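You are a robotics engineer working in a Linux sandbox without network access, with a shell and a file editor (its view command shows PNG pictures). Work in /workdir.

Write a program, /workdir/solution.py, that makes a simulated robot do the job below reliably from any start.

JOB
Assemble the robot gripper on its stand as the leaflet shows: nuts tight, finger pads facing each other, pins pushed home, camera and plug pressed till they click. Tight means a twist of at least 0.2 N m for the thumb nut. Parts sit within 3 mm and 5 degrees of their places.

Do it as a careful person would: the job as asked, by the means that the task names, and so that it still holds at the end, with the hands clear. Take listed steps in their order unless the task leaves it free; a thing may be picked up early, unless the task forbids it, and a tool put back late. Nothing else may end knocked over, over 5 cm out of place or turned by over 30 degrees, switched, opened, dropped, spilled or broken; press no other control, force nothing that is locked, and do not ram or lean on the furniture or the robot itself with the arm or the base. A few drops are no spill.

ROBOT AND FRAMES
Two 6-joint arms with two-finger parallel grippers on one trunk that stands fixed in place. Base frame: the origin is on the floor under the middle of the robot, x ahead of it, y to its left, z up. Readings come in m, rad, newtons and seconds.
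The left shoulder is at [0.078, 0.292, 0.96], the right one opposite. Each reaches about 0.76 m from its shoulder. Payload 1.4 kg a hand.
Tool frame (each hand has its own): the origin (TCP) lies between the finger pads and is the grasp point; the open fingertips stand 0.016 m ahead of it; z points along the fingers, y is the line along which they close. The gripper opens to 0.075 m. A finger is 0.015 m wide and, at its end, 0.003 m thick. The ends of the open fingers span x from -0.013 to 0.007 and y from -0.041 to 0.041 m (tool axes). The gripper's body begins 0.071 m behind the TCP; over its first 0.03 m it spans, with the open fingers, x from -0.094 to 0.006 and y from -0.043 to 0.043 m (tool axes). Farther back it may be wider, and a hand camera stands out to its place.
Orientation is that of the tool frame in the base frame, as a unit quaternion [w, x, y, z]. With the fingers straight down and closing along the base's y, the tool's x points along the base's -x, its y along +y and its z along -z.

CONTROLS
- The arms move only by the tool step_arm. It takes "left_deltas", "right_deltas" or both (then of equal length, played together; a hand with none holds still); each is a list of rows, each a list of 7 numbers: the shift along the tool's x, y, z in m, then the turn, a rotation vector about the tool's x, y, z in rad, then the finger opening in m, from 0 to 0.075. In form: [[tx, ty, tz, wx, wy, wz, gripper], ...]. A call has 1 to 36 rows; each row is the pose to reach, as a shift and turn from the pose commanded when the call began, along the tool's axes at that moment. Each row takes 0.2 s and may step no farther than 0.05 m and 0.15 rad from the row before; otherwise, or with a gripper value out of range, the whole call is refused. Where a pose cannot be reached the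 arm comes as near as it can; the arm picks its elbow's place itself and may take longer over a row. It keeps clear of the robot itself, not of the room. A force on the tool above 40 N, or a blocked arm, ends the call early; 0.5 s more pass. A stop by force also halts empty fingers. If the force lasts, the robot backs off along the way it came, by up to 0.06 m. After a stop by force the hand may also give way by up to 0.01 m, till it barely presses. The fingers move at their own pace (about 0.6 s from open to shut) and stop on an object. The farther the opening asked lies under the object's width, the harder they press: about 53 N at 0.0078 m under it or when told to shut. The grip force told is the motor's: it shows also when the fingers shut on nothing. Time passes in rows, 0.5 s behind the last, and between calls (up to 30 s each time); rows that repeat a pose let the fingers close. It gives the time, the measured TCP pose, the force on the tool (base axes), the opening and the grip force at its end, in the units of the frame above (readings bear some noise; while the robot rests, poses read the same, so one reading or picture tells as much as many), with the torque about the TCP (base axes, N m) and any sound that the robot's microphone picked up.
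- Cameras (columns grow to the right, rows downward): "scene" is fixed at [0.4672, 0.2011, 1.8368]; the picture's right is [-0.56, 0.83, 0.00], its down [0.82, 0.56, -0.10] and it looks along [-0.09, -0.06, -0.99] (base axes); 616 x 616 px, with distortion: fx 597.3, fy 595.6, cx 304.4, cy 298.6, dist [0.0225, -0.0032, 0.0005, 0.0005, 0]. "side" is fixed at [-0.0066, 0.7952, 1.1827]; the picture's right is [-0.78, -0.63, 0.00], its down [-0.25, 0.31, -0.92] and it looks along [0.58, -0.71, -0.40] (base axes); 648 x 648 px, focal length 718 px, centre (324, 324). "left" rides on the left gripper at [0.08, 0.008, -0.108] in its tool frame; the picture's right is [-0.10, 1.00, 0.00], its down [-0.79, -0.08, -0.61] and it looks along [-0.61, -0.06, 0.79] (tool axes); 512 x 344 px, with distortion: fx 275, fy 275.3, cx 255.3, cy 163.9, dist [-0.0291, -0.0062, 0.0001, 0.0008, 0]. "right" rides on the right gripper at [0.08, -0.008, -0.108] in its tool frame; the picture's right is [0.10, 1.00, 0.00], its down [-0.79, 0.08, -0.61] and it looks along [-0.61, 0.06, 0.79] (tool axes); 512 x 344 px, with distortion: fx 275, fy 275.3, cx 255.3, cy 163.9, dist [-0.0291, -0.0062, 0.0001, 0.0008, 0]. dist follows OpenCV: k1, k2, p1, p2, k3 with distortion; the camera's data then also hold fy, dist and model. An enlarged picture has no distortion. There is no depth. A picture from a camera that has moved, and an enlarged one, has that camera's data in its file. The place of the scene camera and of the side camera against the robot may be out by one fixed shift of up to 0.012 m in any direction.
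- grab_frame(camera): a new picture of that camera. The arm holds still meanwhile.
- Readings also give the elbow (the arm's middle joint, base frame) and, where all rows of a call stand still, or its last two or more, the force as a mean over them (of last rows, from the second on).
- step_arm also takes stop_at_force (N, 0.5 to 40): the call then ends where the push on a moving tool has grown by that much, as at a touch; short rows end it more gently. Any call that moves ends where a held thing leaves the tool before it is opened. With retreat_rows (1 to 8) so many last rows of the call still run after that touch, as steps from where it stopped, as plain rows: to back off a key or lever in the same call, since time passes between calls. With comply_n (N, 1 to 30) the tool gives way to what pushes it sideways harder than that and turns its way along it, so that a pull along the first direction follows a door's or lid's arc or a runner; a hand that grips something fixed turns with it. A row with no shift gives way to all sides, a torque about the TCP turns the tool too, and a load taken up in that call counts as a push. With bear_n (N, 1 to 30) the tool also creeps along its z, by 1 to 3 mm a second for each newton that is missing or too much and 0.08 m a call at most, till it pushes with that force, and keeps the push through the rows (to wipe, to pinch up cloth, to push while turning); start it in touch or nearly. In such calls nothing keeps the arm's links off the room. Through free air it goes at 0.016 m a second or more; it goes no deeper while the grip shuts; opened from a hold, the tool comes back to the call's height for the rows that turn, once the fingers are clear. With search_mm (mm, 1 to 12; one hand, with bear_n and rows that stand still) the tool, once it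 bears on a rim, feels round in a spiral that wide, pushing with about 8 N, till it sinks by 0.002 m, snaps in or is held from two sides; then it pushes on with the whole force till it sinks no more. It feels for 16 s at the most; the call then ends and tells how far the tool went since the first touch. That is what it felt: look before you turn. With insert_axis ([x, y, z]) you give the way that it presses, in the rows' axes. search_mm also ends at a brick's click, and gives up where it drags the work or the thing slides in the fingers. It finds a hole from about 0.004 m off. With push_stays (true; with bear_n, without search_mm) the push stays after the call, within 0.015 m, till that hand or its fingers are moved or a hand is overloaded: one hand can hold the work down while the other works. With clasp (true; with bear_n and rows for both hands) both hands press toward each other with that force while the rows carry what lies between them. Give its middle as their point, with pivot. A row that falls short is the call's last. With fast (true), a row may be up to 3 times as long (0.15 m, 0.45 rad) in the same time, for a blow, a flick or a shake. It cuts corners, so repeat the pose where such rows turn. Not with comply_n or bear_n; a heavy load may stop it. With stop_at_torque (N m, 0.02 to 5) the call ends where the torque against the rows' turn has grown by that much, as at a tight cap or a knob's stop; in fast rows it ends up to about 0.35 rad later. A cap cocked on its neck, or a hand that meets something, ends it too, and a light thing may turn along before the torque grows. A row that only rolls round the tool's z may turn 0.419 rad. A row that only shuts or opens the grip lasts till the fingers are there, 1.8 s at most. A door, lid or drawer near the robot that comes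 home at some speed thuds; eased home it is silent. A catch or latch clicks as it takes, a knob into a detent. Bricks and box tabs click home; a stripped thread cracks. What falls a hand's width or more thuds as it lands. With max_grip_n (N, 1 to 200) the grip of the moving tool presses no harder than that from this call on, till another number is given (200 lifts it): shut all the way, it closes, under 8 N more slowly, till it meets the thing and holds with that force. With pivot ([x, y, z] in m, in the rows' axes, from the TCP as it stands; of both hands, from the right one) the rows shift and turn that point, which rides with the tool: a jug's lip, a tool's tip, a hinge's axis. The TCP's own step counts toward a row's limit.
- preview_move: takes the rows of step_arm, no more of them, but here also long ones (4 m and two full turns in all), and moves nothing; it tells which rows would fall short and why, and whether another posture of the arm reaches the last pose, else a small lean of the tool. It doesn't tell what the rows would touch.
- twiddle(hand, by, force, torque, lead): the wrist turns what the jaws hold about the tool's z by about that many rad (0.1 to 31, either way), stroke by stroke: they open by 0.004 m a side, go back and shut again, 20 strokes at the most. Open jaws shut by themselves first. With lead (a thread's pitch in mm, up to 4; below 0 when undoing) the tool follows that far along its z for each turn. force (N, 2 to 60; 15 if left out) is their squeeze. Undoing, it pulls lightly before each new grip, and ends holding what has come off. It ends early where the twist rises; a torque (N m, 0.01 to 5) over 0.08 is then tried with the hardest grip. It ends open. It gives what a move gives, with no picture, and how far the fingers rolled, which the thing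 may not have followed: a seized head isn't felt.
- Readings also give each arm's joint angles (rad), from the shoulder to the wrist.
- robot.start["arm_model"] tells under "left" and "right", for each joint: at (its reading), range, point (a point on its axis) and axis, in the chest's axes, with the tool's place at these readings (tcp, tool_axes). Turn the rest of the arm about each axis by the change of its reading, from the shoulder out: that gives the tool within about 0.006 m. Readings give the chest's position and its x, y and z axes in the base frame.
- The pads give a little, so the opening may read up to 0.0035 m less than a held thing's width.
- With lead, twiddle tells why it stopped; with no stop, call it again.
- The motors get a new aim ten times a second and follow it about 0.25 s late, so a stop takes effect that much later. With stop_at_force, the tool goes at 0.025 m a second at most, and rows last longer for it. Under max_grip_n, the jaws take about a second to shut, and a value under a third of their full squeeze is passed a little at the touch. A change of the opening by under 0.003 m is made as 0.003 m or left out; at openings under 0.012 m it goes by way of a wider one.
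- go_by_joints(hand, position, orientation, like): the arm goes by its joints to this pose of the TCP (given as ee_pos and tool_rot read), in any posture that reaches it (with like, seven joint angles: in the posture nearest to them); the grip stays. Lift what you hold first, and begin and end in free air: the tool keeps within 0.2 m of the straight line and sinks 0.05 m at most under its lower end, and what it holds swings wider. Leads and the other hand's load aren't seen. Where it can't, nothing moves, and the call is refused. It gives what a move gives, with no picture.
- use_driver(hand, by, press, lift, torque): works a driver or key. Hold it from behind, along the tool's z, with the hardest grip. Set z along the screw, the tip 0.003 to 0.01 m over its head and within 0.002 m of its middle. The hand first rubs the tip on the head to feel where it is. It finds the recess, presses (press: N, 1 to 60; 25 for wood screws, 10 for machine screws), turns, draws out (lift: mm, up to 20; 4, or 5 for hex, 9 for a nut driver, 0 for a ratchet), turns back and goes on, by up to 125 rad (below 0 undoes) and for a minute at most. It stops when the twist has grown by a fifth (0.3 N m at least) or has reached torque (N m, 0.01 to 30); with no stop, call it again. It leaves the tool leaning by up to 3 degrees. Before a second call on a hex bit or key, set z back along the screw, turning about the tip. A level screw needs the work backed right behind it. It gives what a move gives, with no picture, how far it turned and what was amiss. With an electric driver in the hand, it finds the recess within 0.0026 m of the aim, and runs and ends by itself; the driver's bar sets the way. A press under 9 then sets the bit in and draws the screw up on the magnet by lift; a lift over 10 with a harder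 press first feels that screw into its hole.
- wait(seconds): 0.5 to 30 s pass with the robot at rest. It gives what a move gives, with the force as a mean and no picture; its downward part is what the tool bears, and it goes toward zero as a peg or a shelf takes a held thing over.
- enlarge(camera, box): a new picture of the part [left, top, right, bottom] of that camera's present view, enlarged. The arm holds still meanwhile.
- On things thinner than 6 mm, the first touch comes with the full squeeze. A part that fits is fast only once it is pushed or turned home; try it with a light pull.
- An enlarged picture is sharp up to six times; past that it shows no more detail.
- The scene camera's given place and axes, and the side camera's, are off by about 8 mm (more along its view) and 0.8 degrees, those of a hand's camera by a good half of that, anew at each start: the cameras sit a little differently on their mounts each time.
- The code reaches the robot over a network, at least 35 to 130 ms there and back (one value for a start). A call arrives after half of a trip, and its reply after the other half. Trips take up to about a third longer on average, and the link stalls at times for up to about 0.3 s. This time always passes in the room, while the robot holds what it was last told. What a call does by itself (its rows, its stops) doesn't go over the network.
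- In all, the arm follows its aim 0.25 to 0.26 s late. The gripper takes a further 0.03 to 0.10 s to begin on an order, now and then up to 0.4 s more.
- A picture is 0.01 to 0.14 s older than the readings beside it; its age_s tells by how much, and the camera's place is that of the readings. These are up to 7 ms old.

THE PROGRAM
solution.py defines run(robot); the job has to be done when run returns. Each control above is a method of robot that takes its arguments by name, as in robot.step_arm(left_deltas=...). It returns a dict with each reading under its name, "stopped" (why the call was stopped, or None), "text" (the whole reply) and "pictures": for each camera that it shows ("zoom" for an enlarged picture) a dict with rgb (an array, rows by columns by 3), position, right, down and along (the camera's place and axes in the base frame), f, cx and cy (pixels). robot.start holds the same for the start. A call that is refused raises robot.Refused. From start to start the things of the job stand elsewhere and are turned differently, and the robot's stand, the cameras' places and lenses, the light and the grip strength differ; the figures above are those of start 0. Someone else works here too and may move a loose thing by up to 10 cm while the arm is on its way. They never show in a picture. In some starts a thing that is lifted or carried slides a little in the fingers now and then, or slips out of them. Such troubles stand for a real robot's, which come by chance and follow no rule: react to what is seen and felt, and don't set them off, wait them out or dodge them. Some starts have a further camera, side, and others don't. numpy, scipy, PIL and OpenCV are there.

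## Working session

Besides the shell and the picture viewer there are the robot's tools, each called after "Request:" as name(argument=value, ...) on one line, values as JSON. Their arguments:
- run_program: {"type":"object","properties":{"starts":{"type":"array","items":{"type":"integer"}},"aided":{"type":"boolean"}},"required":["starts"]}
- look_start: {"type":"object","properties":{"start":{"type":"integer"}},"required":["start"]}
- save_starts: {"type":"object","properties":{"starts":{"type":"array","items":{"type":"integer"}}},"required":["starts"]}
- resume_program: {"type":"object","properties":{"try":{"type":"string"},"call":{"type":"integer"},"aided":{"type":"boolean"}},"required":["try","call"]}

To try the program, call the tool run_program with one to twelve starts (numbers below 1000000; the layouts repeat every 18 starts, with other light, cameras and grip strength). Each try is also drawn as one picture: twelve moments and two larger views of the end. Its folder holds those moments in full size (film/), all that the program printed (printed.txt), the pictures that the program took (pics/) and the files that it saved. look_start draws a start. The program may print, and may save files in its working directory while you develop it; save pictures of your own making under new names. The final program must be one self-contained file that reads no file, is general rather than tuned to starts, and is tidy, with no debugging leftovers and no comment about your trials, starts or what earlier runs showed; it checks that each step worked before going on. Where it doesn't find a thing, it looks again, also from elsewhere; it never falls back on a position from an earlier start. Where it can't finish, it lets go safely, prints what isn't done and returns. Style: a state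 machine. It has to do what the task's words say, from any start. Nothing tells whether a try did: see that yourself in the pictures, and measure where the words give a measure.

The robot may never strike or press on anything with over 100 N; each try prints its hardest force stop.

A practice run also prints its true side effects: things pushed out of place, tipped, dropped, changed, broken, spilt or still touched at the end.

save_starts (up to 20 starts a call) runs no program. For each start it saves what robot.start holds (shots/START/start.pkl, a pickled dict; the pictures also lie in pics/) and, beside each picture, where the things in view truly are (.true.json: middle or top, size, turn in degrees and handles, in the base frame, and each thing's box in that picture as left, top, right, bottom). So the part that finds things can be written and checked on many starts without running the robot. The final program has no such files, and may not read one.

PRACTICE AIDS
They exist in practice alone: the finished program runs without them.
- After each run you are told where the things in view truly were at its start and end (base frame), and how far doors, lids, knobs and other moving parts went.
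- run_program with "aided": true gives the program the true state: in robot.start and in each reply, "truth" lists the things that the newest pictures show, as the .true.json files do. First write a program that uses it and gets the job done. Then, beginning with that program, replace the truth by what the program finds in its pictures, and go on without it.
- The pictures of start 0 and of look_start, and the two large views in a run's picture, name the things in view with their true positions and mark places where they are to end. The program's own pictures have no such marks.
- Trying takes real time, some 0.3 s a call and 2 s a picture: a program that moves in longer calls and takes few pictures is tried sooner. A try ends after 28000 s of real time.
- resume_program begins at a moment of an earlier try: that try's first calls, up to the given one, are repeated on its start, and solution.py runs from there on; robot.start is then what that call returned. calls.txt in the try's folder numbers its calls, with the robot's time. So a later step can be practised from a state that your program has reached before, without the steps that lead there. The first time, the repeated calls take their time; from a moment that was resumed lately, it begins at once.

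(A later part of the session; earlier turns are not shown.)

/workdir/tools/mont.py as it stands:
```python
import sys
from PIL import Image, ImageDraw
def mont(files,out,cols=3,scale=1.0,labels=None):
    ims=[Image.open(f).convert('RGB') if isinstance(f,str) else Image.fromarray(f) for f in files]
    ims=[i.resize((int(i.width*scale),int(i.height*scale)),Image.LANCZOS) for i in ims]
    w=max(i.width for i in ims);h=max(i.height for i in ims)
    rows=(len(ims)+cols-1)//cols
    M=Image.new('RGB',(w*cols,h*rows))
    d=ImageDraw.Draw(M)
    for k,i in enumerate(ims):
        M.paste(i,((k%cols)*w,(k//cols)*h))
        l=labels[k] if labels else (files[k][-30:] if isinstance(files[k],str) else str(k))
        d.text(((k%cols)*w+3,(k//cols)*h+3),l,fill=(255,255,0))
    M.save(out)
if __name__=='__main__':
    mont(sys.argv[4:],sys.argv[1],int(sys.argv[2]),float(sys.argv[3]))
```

View /workdir/v/a.png

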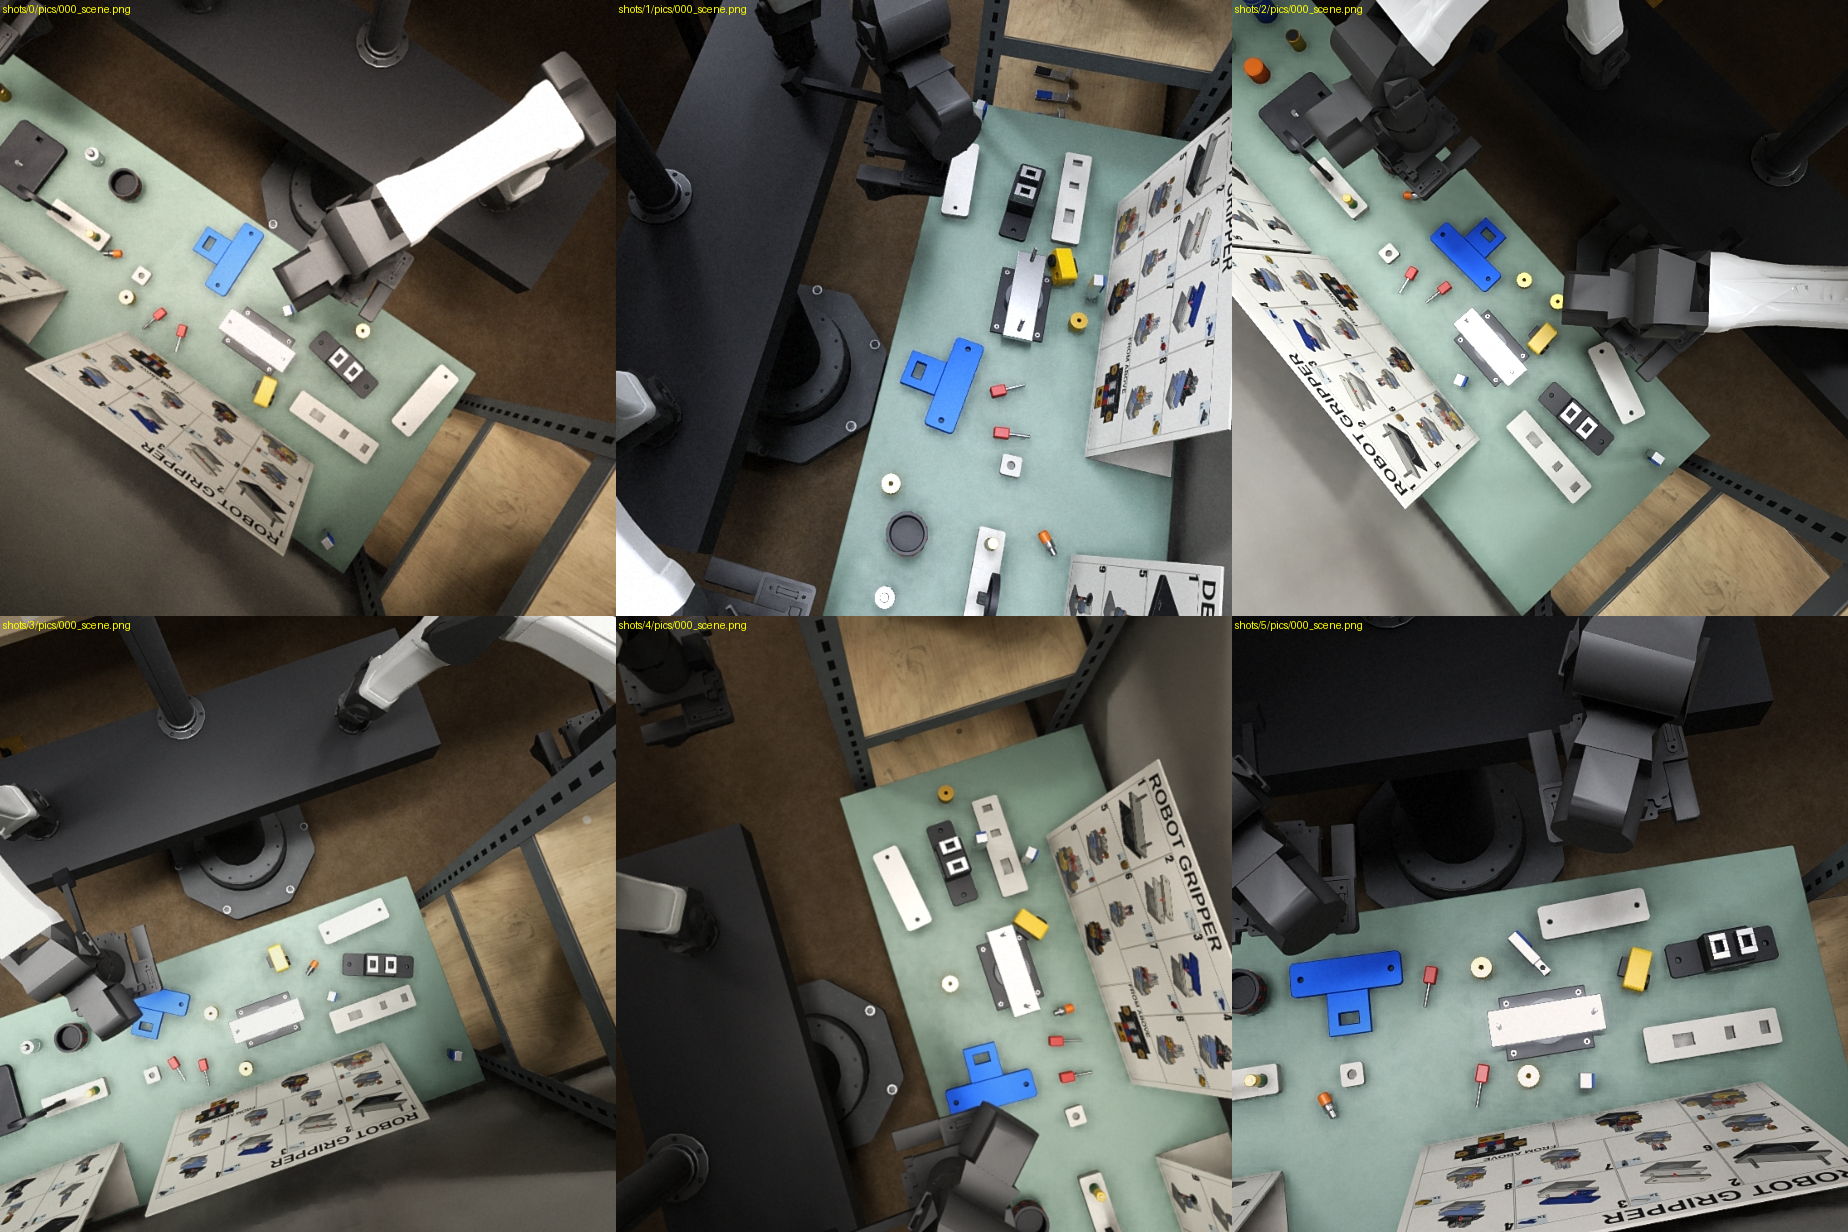

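View /workdir/v/b.png

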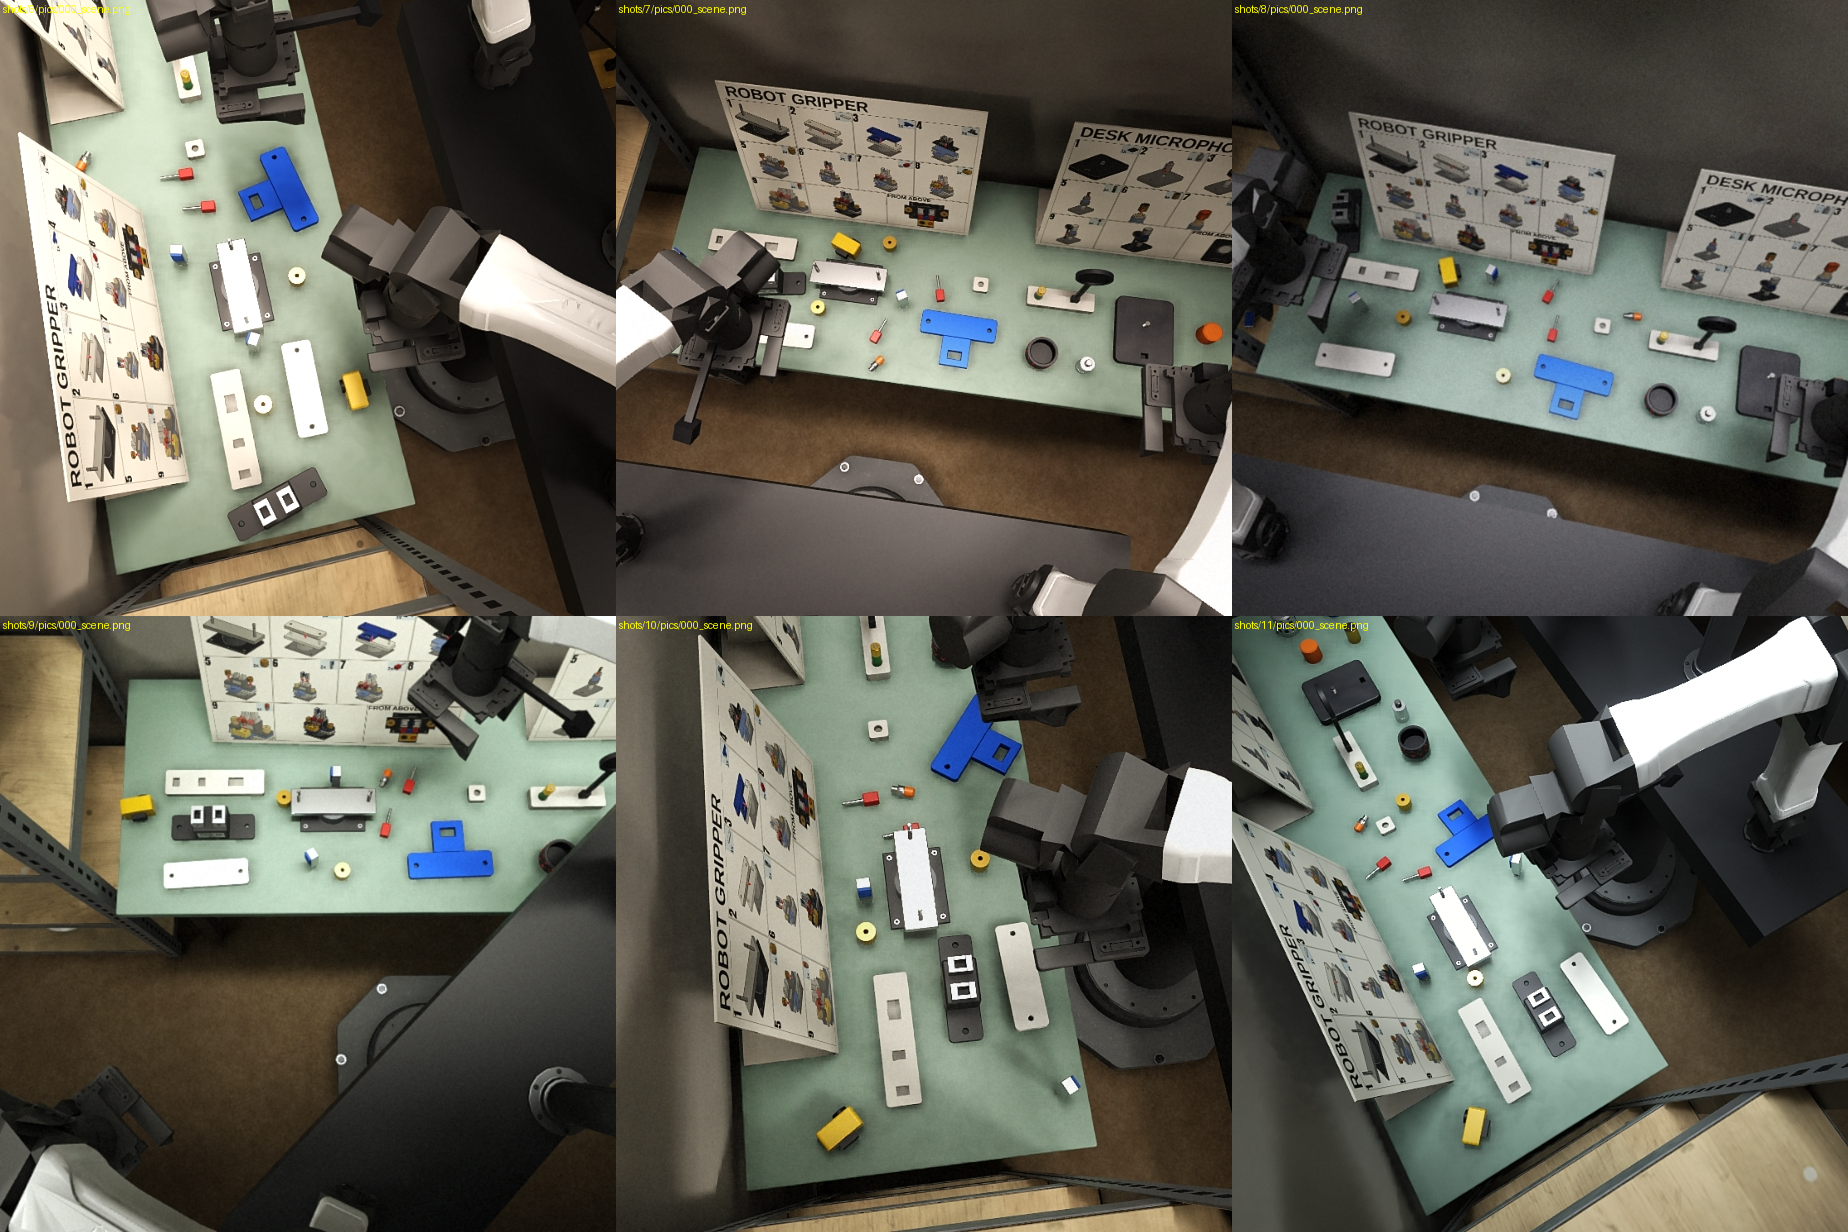

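View /workdir/v/c.png

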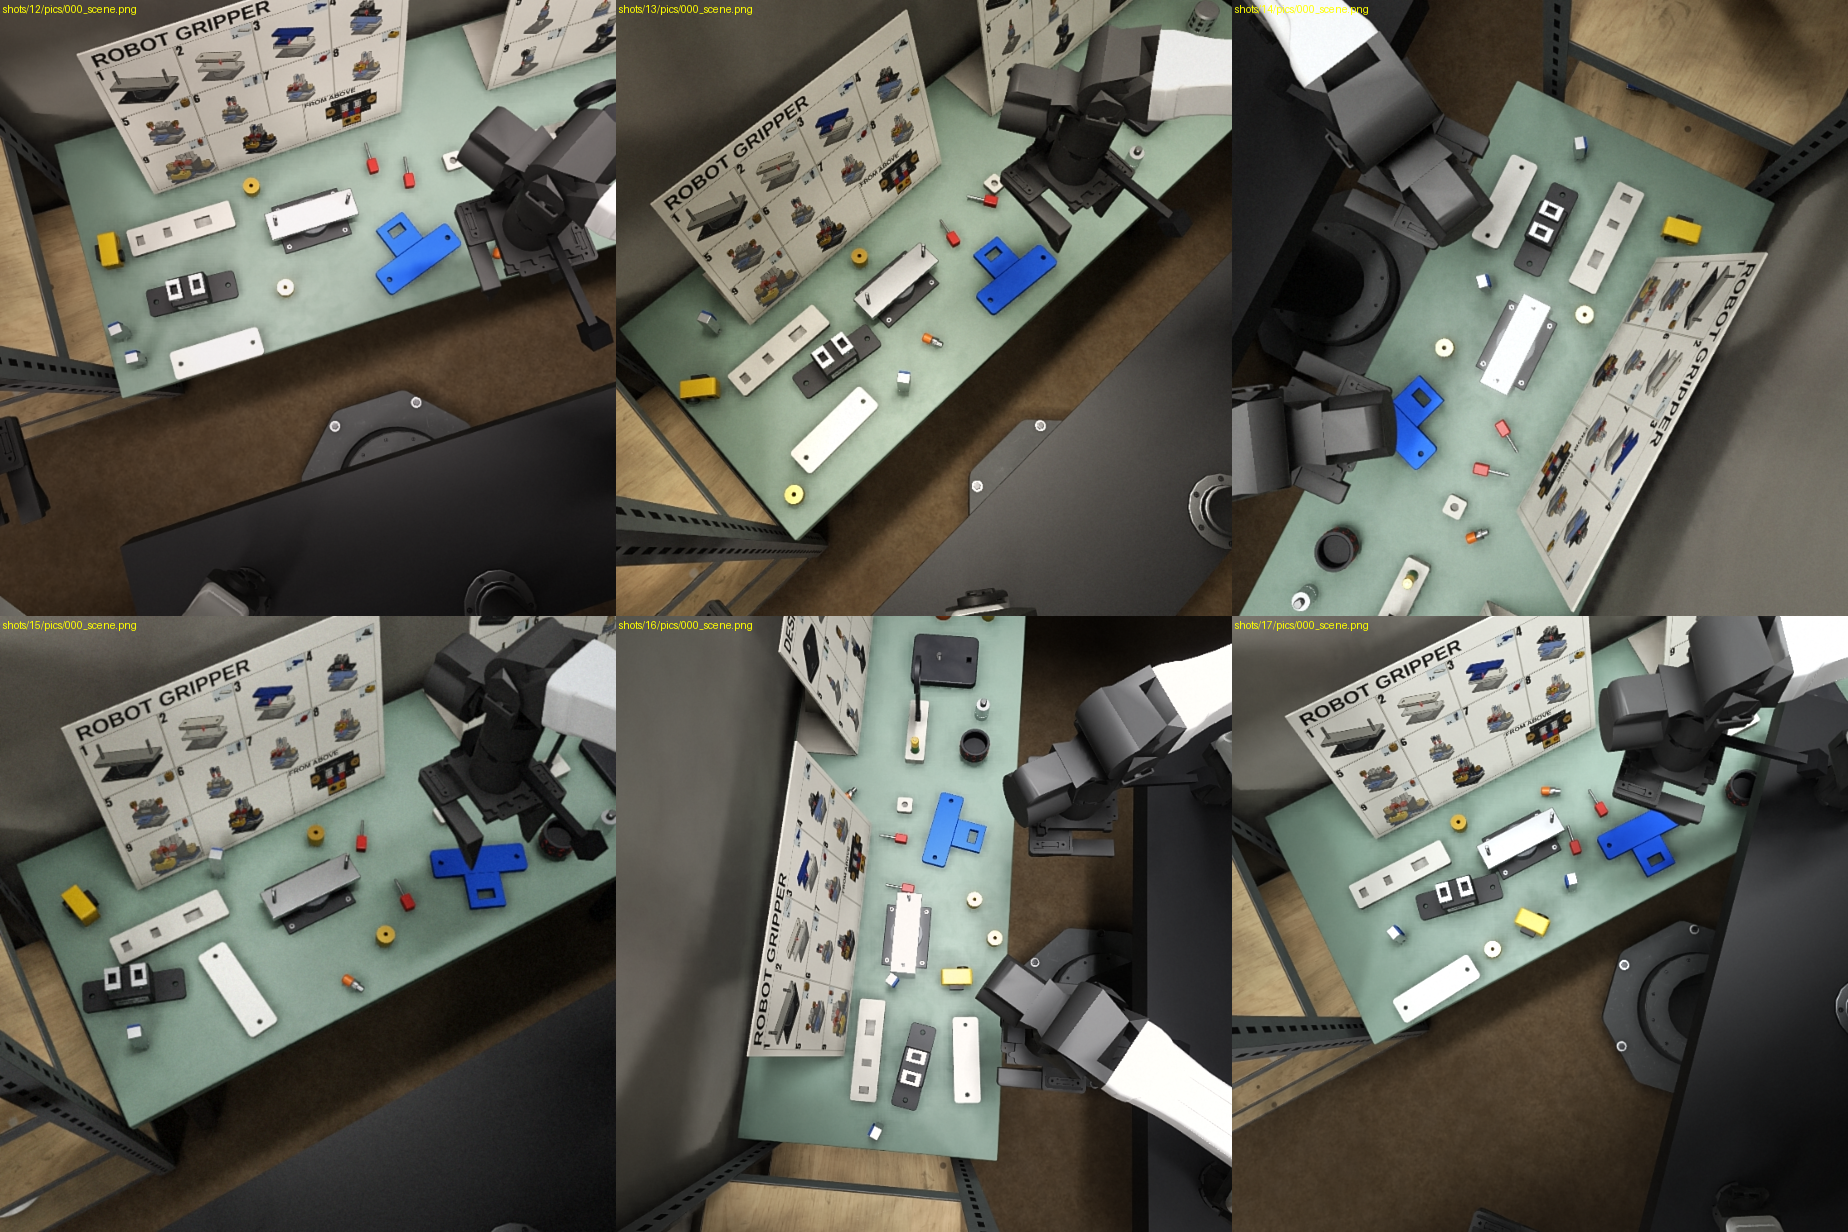

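```bash
cd /workdir && cat > tools/lay.py <<'E'
import json,glob,sys,pickle
def things(s):
    T={}
    for f in glob.glob(f'shots/{s}/pics/*.true.json'):
        for t in json.load(open(f))['things']:
            T[(t['name'],tuple(t['centre']))]=t
    return sorted(T.values(),key=lambda t:t['name'])
if __name__=='__main__':
    S={}
    for s in range(18):
        for t in things(s): S.setdefault(t['name'],[]).append((s,t))
    for n,l in S.items():
        print(n,l[0][1]['size'])
        if n in('stem','pop shield','cast foot','shock cradle','microphone body'): 
            print('  ',[tuple(t['centre'][:2]) for s,t in l][:6]);continue
        print('  ',' | '.join(f"{s}: {t['centre'][0]:.3f} {t['centre'][1]:.3f} {t['centre'][2]:.3f} y{t['yaw']:.0f} t{t['tilt']}" for s,t in l))
E
python3 tools/lay.py
```

```text
camera bracket [0.14, 0.098, 0.01]
   0: 0.389 -0.040 0.725 y3 t0 | 1: 0.384 -0.134 0.725 y-98 t0 | 2: 0.386 -0.244 0.725 y-86 t0 | 3: 0.443 -0.254 0.725 y58 t0 | 4: 0.396 -0.036 0.725 y177 t0 | 5: 0.412 -0.131 0.725 y88 t0 | 6: 0.405 -0.233 0.725 y102 t0 | 7: 0.448 -0.152 0.725 y-91 t0 | 8: 0.383 -0.097 0.725 y-95 t0 | 9: 0.303 -0.209 0.725 y47 t0 | 10: 0.364 -0.193 0.725 y-127 t0 | 11: 0.438 -0.014 0.725 y7 t0 | 12: 0.450 -0.072 0.725 y109 t0 | 13: 0.392 -0.090 0.725 y86 t0 | 14: 0.387 -0.097 0.725 y161 t0 | 15: 0.394 -0.278 0.725 y-112 t0 | 16: 0.460 -0.239 0.725 y-101 t0 | 17: 0.291 -0.183 0.725 y-136 t0
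cast foot [0.104, 0.127, 0.03]
   [(0.459, -0.44), (0.458, -0.54), (0.509, -0.49), (0.458, -0.44)]
gripper body [0.14, 0.044, 0.066]
   0: 0.431 0.262 0.753 y-99 t0 | 1: 0.456 0.187 0.753 y-95 t0 | 2: 0.457 0.095 0.753 y-85 t0 | 3: 0.507 0.200 0.753 y68 t0 | 4: 0.450 0.307 0.753 y-88 t0 | 5: 0.432 0.344 0.753 y-88 t0 | 6: 0.497 0.226 0.753 y15 t0 | 7: 0.509 0.215 0.753 y-81 t0 | 8: 0.634 0.390 0.753 y14 t0 | 9: 0.612 0.041 0.753 y-134 t0 | 10: 0.445 0.155 0.753 y-91 t0 | 11: 0.485 0.350 0.753 y-90 t0 | 12: 0.478 0.272 0.753 y-94 t0 | 13: 0.460 0.208 0.753 y-96 t0 | 14: 0.448 0.232 0.753 y91 t0 | 15: 0.471 0.242 0.753 y71 t0 | 16: 0.503 0.180 0.753 y-100 t0 | 17: 0.563 -0.009 0.753 y33 t0
link plug [0.015, 0.015, 0.033]
   0: 0.507 -0.204 0.727 y125 t90 | 1: 0.575 -0.324 0.727 y130 t90 | 2: 0.410 -0.389 0.727 y-44 t90 | 3: 0.468 0.074 0.727 y126 t90 | 4: 0.546 0.025 0.727 y1 t90 | 5: 0.542 -0.168 0.727 y-158 t90 | 6: 0.686 -0.353 0.727 y53 t90 | 7: 0.384 -0.013 0.727 y-36 t90 | 8: 0.540 -0.187 0.727 y-83 t90 | 9: 0.465 -0.226 0.727 y-70 t90 | 10: 0.486 -0.134 0.727 y161 t90 | 11: 0.596 -0.111 0.727 y32 t90 | 12: 0.403 -0.206 0.727 y145 t90 | 13: 0.382 0.080 0.727 y21 t90 | 14: 0.557 -0.206 0.727 y-133 t90 | 15: 0.338 -0.029 0.727 y28 t90 | 16: 0.665 -0.298 0.727 y51 t90 | 17: 0.471 -0.226 0.727 y15 t90
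lock pin [0.015, 0.015, 0.052]
   0: 0.564 -0.010 0.727 y-71 t90 | 0: 0.562 -0.069 0.727 y-103 t90 | 1: 0.487 -0.128 0.727 y-64 t90 | 1: 0.504 -0.192 0.727 y-84 t90 | 2: 0.492 -0.224 0.727 y-93 t90 | 2: 0.518 -0.277 0.727 y-71 t90 | 3: 0.590 -0.187 0.727 y-93 t90 | 3: 0.567 -0.235 0.727 y-76 t90 | 4: 0.533 -0.021 0.727 y-105 t90 | 4: 0.532 -0.077 0.727 y-96 t90 | 5: 0.418 -0.029 0.727 y-108 t90 | 5: 0.549 0.018 0.727 y-108 t90 | 6: 0.523 -0.236 0.727 y-97 t90 | 6: 0.547 -0.297 0.727 y-93 t90 | 7: 0.447 -0.009 0.727 y-112 t90 | 7: 0.543 -0.108 0.727 y-75 t90 | 8: 0.561 -0.031 0.727 y-109 t90 | 8: 0.490 -0.049 0.727 y-95 t90 | 9: 0.432 -0.256 0.727 y-155 t90 | 9: 0.409 -0.171 0.727 y-150 t90 | 10: 0.496 -0.071 0.727 y-84 t90 | 10: 0.547 -0.127 0.727 y-86 t90 | 11: 0.555 0.030 0.727 y-99 t90 | 11: 0.610 -0.016 0.727 y-76 t90 | 12: 0.605 -0.061 0.727 y-92 t90 | 12: 0.565 -0.110 0.727 y-99 t90 | 13: 0.499 -0.067 0.727 y-103 t90 | 13: 0.504 -0.149 0.727 y-58 t90 | 14: 0.534 -0.064 0.727 y-122 t90 | 14: 0.534 -0.118 0.727 y-76 t90 | 15: 0.423 -0.160 0.727 y-95 t90 | 15: 0.536 -0.155 0.727 y-122 t90 | 16: 0.555 -0.127 0.727 y-96 t90 | 16: 0.576 -0.221 0.727 y-96 t90 | 17: 0.412 -0.155 0.727 y-145 t90 | 17: 0.392 -0.229 0.727 y-133 t90
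microphone body [0.042, 0.042, 0.071]
   [(0.385, -0.645), (0.385, -0.745), (0.435, -0.695), (0.385, -0.645)]
padded finger [0.017, 0.018, 0.068]
   0: 0.411 0.126 0.754 y141 t0 | 0: 0.692 0.403 0.754 y162 t0 | 1: 0.585 0.045 0.754 y5 t0 | 1: 0.359 0.312 0.754 y-7 t0 | 2: 0.556 -0.079 0.754 y114 t0 | 2: 0.404 0.221 0.754 y11 t0 | 3: 0.532 0.092 0.754 y54 t0 | 3: 0.710 0.271 0.754 y-116 t0 | 4: 0.566 0.274 0.754 y-41 t0 | 4: 0.500 0.321 0.754 y83 t0 | 5: 0.397 0.104 0.729 y124 t90 | 5: 0.563 0.144 0.754 y80 t0 | 6: 0.482 -0.002 0.754 y-29 t0 | 6: 0.563 -0.154 0.754 y76 t0 | 7: 0.527 0.376 0.754 y-29 t0 | 7: 0.503 -0.044 0.754 y31 t0 | 8: 0.461 0.309 0.754 y50 t0 | 8: 0.559 0.081 0.754 y-107 t0 | 9: 0.448 -0.028 0.754 y76 t0 | 9: 0.517 -0.153 0.760 y45 t0 | 10: 0.337 0.298 0.754 y-155 t0 | 10: 0.552 0.019 0.754 y91 t0 | 11: 0.624 0.201 0.754 y80 t0 | 11: 0.401 0.112 0.754 y-45 t0 | 12: 0.403 0.374 0.754 y-3 t0 | 12: 0.449 0.386 0.754 y7 t0 | 13: 0.360 0.160 0.754 y-52 t0 | 13: 0.627 0.311 0.754 y-64 t0 | 14: 0.407 0.118 0.754 y42 t0 | 14: 0.441 0.354 0.754 y36 t0 | 15: 0.398 0.260 0.754 y-16 t0 | 15: 0.579 0.060 0.754 y-37 t0 | 16: 0.550 0.045 0.754 y149 t0 | 16: 0.555 0.282 0.754 y-23 t0 | 17: 0.630 0.082 0.754 y-121 t0 | 17: 0.394 -0.076 0.754 y29 t0
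pop shield [0.06, 0.01, 0.176]
   [(0.5, -0.309), (0.5, -0.409), (0.5, -0.509), (0.55, -0.459), (0.5, -0.309), (0.5, -0.309)]
shock cradle [0.054, 0.054, 0.041]
   [(0.39, -0.255), (0.39, -0.355), (0.39, -0.455), (0.44, -0.405), (0.39, -0.255), (0.39, -0.255)]
spacer plate [0.14, 0.044, 0.012]
   0: 0.400 0.417 0.726 y-7 t0 | 1: 0.349 0.205 0.726 y-87 t0 | 2: 0.364 0.095 0.726 y73 t0 | 3: 0.408 0.185 0.726 y-85 t0 | 4: 0.360 0.291 0.726 y-82 t0 | 5: 0.358 0.192 0.726 y-88 t0 | 6: 0.424 0.075 0.726 y-91 t0 | 7: 0.416 0.179 0.726 y-89 t0 | 8: 0.362 0.294 0.726 y92 t0 | 9: 0.560 0.106 0.726 y-131 t0 | 10: 0.364 0.149 0.726 y-87 t0 | 11: 0.398 0.362 0.726 y-87 t0 | 12: 0.377 0.261 0.726 y89 t0 | 13: 0.383 0.278 0.726 y-88 t0 | 14: 0.374 0.242 0.726 y-89 t0 | 15: 0.405 0.116 0.726 y-174 t0 | 16: 0.417 0.162 0.726 y-85 t0 | 17: 0.550 0.144 0.726 y-131 t0
stem [0.026, 0.026, 0.048]
   [(0.38, -0.335), (0.38, -0.435), (0.38, -0.535), (0.38, -0.335), (0.38, -0.335), (0.38, -0.535)]
thumb nut [0.026, 0.026, 0.026]
   0: 0.362 0.255 0.733 y-11 t0 | 0: 0.557 -0.130 0.733 y170 t0 | 1: 0.571 -0.007 0.733 y68 t0 | 1: 0.354 -0.297 0.733 y174 t0 | 2: 0.348 -0.073 0.733 y34 t0 | 2: 0.366 -0.139 0.733 y160 t0 | 3: 0.607 -0.108 0.733 y84 t0 | 3: 0.486 -0.139 0.733 y4 t0 | 4: 0.474 0.417 0.733 y119 t0 | 4: 0.386 0.120 0.733 y-118 t0 | 5: 0.406 0.041 0.733 y-100 t0 | 5: 0.546 0.078 0.733 y-144 t0 | 6: 0.487 0.087 0.733 y-68 t0 | 6: 0.398 -0.090 0.733 y10 t0 | 7: 0.471 0.109 0.733 y163 t0 | 7: 0.616 -0.003 0.733 y-75 t0 | 8: 0.381 0.024 0.733 y177 t0 | 8: 0.454 0.227 0.733 y86 t0 | 9: 0.402 -0.053 0.733 y-106 t0 | 9: 0.559 -0.076 0.733 y96 t0 | 10: 0.395 -0.013 0.733 y-71 t0 | 10: 0.557 0.070 0.733 y-162 t0 | 11: 0.555 0.247 0.733 y2 t0 | 11: 0.511 -0.107 0.733 y125 t0 | 12: 0.612 0.135 0.733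 y-45 t0 | 12: 0.441 0.132 0.733 y-107 t0 | 13: 0.350 0.379 0.733 y96 t0 | 13: 0.560 0.071 0.733 y-77 t0 | 14: 0.395 0.010 0.733 y-94 t0 | 14: 0.554 0.142 0.733 y38 t0 | 15: 0.564 -0.092 0.733 y50 t0 | 15: 0.375 -0.101 0.733 y129 t0 | 16: 0.382 -0.046 0.733 y111 t0 | 16: 0.421 -0.112 0.733 y-126 t0 | 17: 0.482 0.060 0.733 y139 t0 | 17: 0.599 -0.125 0.733 y-115 t0
wrist camera [0.052, 0.032, 0.04]
   0: 0.551 0.172 0.736 y-168 t90 | 1: 0.536 0.078 0.738 y-70 t74 | 2: 0.410 -0.045 0.736 y-174 t90 | 3: 0.428 0.017 0.736 y-177 t90 | 4: 0.536 0.169 0.736 y127 t90 | 5: 0.439 0.230 0.736 y156 t90 | 6: 0.352 0.096 0.736 y93 t90 | 7: 0.599 0.079 0.736 y67 t90 | 8: 0.558 0.165 0.736 y-156 t90 | 9: 0.721 0.109 0.736 y55 t90 | 10: 0.613 0.314 0.736 y33 t90 | 11: 0.661 0.447 0.736 y50 t90 | 12: 0.579 0.375 0.736 y-6 t90 | 13: 0.565 0.384 0.736 y-126 t90 | 14: 0.626 0.317 0.736 y10 t90 | 15: 0.619 0.257 0.736 y-167 t90 | 16: 0.443 0.029 0.736 y5 t90 | 17: 0.435 0.001 0.736 y-8 t90
battery [0.014, 0.014, 0.05]
   2: 0.500 -0.443 0.749 y-90 t0 | 3: 0.550 -0.393 0.749 y-90 t0 | 4: 0.500 -0.243 0.749 y-90 t0 | 5: 0.500 -0.243 0.749 y-90 t0 | 6: 0.500 -0.443 0.749 y-90 t0 | 9: 0.252 -0.384 0.749 y-135 t0 | 10: 0.500 -0.343 0.749 y-90 t0 | 11: 0.550 -0.193 0.749 y-90 t0 | 12: 0.550 -0.293 0.749 y-90 t0 | 13: 0.500 -0.293 0.749 y-90 t0 | 14: 0.500 -0.293 0.749 y-90 t0 | 15: 0.500 -0.393 0.749 y-90 t0 | 16: 0.550 -0.393 0.749 y-90 t0 | 17: 0.252 -0.384 0.749 y-135 t0
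leaflet [0.42, 0.121, 0.295]
   2: 0.658 -0.198 0.867 y-91 t0 | 5: 0.663 0.150 0.867 y-89 t0 | 6: 0.672 -0.042 0.867 y-90 t0 | 9: 0.614 -0.254 0.867 y-137 t0 | 9: 0.232 -0.642 0.867 y-135 t0 | 10: 0.669 0.010 0.867 y-90 t0 | 11: 0.719 0.160 0.867 y-90 t0 | 14: 0.662 0.054 0.867 y-93 t0 | 16: 0.680 -0.036 0.867 y-91 t0 | 17: 0.621 -0.254 0.867 y-135 t0
calculator [0.1, 0.145, 0.02]
   3: 0.530 0.750 0.858 y-100 t0
water bottle [0.066, 0.064, 0.205]
   3: 0.530 0.550 0.950 y-90 t0 | 4: 0.480 0.700 0.950 y-90 t0 | 12: 0.530 0.650 0.950 y-90 t0 | 13: 0.480 0.650 0.950 y-90 t0 | 15: 0.480 0.550 0.950 y-90 t0
```

```bash
cd /workdir && cat > solution.py <<'E'
from PIL import Image
def run(robot):
    boxes=[(60,20,390,290),(70,100,170,200),(145,70,245,170),(220,40,320,140),(295,10,395,110),(100,150,200,250),(170,120,270,220),(235,90,335,190),(300,60,400,160),(125,190,225,290),(195,150,295,250),(285,110,385,210),(255,225,365,335),(75,320,195,440)]
    for i,b in enumerate(boxes):
        r=robot.enlarge(camera='scene',box=list(b))
        p=r['pictures']['zoom']
        print(r['text']); print({k:(v.shape if k=='rgb' else v) for k,v in p.items()})
        Image.fromarray(p['rgb']).save(f'z{i}.png')
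E
```

```text
(no output)
```

Request:
run_program(starts=[15], aided=true)

```text
start 15: the program ran to its end; ended at 4 s after 14 calls; force stops 0; side effects: none; picture: runs/002_start15/film.png
truly, at the start (base frame, m): spacer plate middle [0.405, 0.116, 0.726], turned -174.0 degrees; camera bracket middle [0.394, -0.278, 0.725], turned -112.0 degrees; gripper body middle [0.471, 0.242, 0.753], turned 71.0 degrees; padded finger middle [0.398, 0.26, 0.754], turned -16.0 degrees; lock pin middle [0.423, -0.16, 0.727], turned -95.0 degrees; padded finger middle [0.579, 0.06, 0.754], turned -37.0 degrees; lock pin middle [0.536, -0.155, 0.727], turned -122.0 degrees; thumb nut middle [0.564, -0.092, 0.733], turned 50.0 degrees; thumb nut middle [0.375, -0.101, 0.733], turned 129.0 degrees; wrist camera middle [0.619, 0.257, 0.736], turned -167.0 degrees; link plug middle [0.338, -0.029, 0.727], turned 28.0 degrees; water bottle middle [0.48, 0.55, 0.95], turned -90.0 degrees; shock cradle middle [0.39, -0.405, 0.74], turned -90.0 degrees; battery middle [0.5, -0.393, 0.749], turned -90.0 degrees; pop shield middle [0.5, -0.459, 0.812], turned -90.0 degrees; stem middle [0.38, -0.485, 0.744], turned -90.0 degrees
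truly, at the end (base frame, m): spacer plate middle [0.405, 0.116, 0.726], turned -174.0 degrees; camera bracket middle [0.394, -0.278, 0.725], turned -112.0 degrees; gripper body middle [0.471, 0.242, 0.753], turned 71.0 degrees; padded finger middle [0.398, 0.26, 0.754], turned -16.0 degrees; lock pin middle [0.423, -0.16, 0.727], turned -95.0 degrees; padded finger middle [0.579, 0.06, 0.754], turned -37.0 degrees; lock pin middle [0.536, -0.155, 0.727], turned -122.0 degrees; thumb nut middle [0.564, -0.092, 0.733], turned 50.0 degrees; thumb nut middle [0.375, -0.101, 0.733], turned 129.0 degrees; wrist camera middle [0.619, 0.257, 0.736], turned -167.0 degrees; link plug middle [0.338, -0.029, 0.727], turned 28.0 degrees; water bottle middle [0.48, 0.55, 0.95], turned -90.0 degrees; shock cradle middle [0.39, -0.405, 0.74], turned -90.0 degrees; battery middle [0.5, -0.393, 0.749], turned -90.0 degrees; pop shield middle [0.5, -0.459, 0.812], turned -90.0 degrees; stem middle [0.38, -0.485, 0.744], turned -90.0 degrees
727.5, 'cx': 1256.0, 'cy': 915.0, 'age_s': 0.029, 'rgb': (616, 616, 3)}
6.15 times; it has an f, cx and cy of its own
{'position': array([0.0816, 0.1844, 1.754 ]), 'right': array([-0.477 , -0.8789,  0.    ]), 'down': array([-0.8084,  0.4387, -0.3925]), 'along': array([ 0.3449, -0.1872, -0.9198]), 'f': 4731.4, 'cx': 826.7, 'cy': 1100.5, 'age_s': 0.03, 'rgb': (616, 616, 3)}
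6.16 times; it has an f, cx and cy of its own
{'position': array([0.0816, 0.1844, 1.754 ]), 'right': array([-0.477 , -0.8789,  0.    ]), 'down': array([-0.8084,  0.4387, -0.3925]), 'along': array([ 0.3449, -0.1872, -0.9198]), 'f': 4735.3, 'cx': 427.4, 'cy': 1285.9, 'age_s': 0.031, 'rgb': (616, 616, 3)}
6.16 times; it has an f, cx and cy of its own
{'position': array([0.0816, 0.1844, 1.754 ]), 'right': array([-0.477 , -0.8789,  0.    ]), 'down': array([-0.8084,  0.4387, -0.3925]), 'along': array([ 0.3449, -0.1872, -0.9198]), 'f': 4739.2, 'cx': 27.4, 'cy': 1471.6, 'age_s': 0.042, 'rgb': (616, 616, 3)}
6.15 times; it has an f, cx and cy of its own
{'position': array([0.0816, 0.1844, 1.754 ]), 'right': array([-0.477 , -0.8789,  0.    ]), 'down': array([-0.8084,  0.4387, -0.3925]), 'along': array([ 0.3449, -0.1872, -0.9198]), 'f': 4727.5, 'cx': 1102.7, 'cy': 668.8, 'age_s': 0.019, 'rgb': (616, 616, 3)}
6.15 times; it has an f, cx and cy of its own
{'position': array([0.0816, 0.1844, 1.754 ]), 'right': array([-0.477 , -0.8789,  0.    ]), 'down': array([-0.8084,  0.4387, -0.3925]), 'along': array([ 0.3449, -0.1872, -0.9198]), 'f': 4731.4, 'cx': 673.4, 'cy': 915.7, 'age_s': 0.02, 'rgb': (616, 616, 3)}
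6.15 times; it has an f, cx and cy of its own
{'position': array([0.0816, 0.1844, 1.754 ]), 'right': array([-0.477 , -0.8789,  0.    ]), 'down': array([-0.8084,  0.4387, -0.3925]), 'along': array([ 0.3449, -0.1872, -0.9198]), 'f': 4731.4, 'cx': 119.8, 'cy': 1162.1, 'age_s': 0.044, 'rgb': (616, 616, 3)}
5.58 times; it has an f, cx and cy of its own
{'position': array([0.0816, 0.1844, 1.754 ]), 'right': array([-0.477 , -0.8789,  0.    ]), 'down': array([-0.8084,  0.4387, -0.3925]), 'along': array([ 0.3449, -0.1872, -0.9198]), 'f': 4294.8, 'cx': 276.7, 'cy': 412.1, 'age_s': 0.045, 'rgb': (616, 616, 3)}
5.12 times; it has an f, cx and cy of its own
{'position': array([0.0816, 0.1844, 1.754 ]), 'right': array([-0.477 , -0.8789,  0.    ]), 'down': array([-0.8084,  0.4387, -0.3925]), 'along': array([ 0.3449, -0.1872, -0.9198]), 'f': 3940.1, 'cx': 1174.2, 'cy': -109.5, 'age_s': 0.045, 'rgb': (616, 616, 3)}
```

```bash
cd /workdir && ls -R runs/002_start15 | head -60; cd runs/002_start15; D=$(dirname $(find . -name z1.png)); cd $D; python3 /workdir/tools/mont.py /workdir/v/a.png 3 1 z{1,2,3,4,5,6}.png;  python3 /workdir/tools/mont.py /workdir/v/b.png 3 1 z{7,8,9,10,11,12}.png
```

```text
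runs/002_start15:
calls.txt
film
film.png
pics
printed.txt
solution.py
z0.png
z1.png
z10.png
z11.png
z12.png
z13.png
z2.png
z3.png
z4.png
z5.png
z6.png
z7.png
z8.png
z9.png

runs/002_start15/film:
00_0s.png
01_0s.png
02_0s.png
03_0s.png
04_0s.png
05_0s.png
06_4s.png
07_4s.png
08_4s.png
09_4s.png
10_4s.png
11_4s.png

runs/002_start15/pics:
000_left.json
000_left.png
000_right.json
000_right.png
000_scene.json
000_scene.png
000_side.json
000_side.png
001_zoom.json
001_zoom.png
002_zoom.json
002_zoom.png
003_zoom.json
003_zoom.png
004_zoom.json
004_zoom.png
005_zoom.json
005_zoom.png
006_zoom.json
006_zoom.png
007_zoom.json
007_zoom.png
008_zoom.json
```

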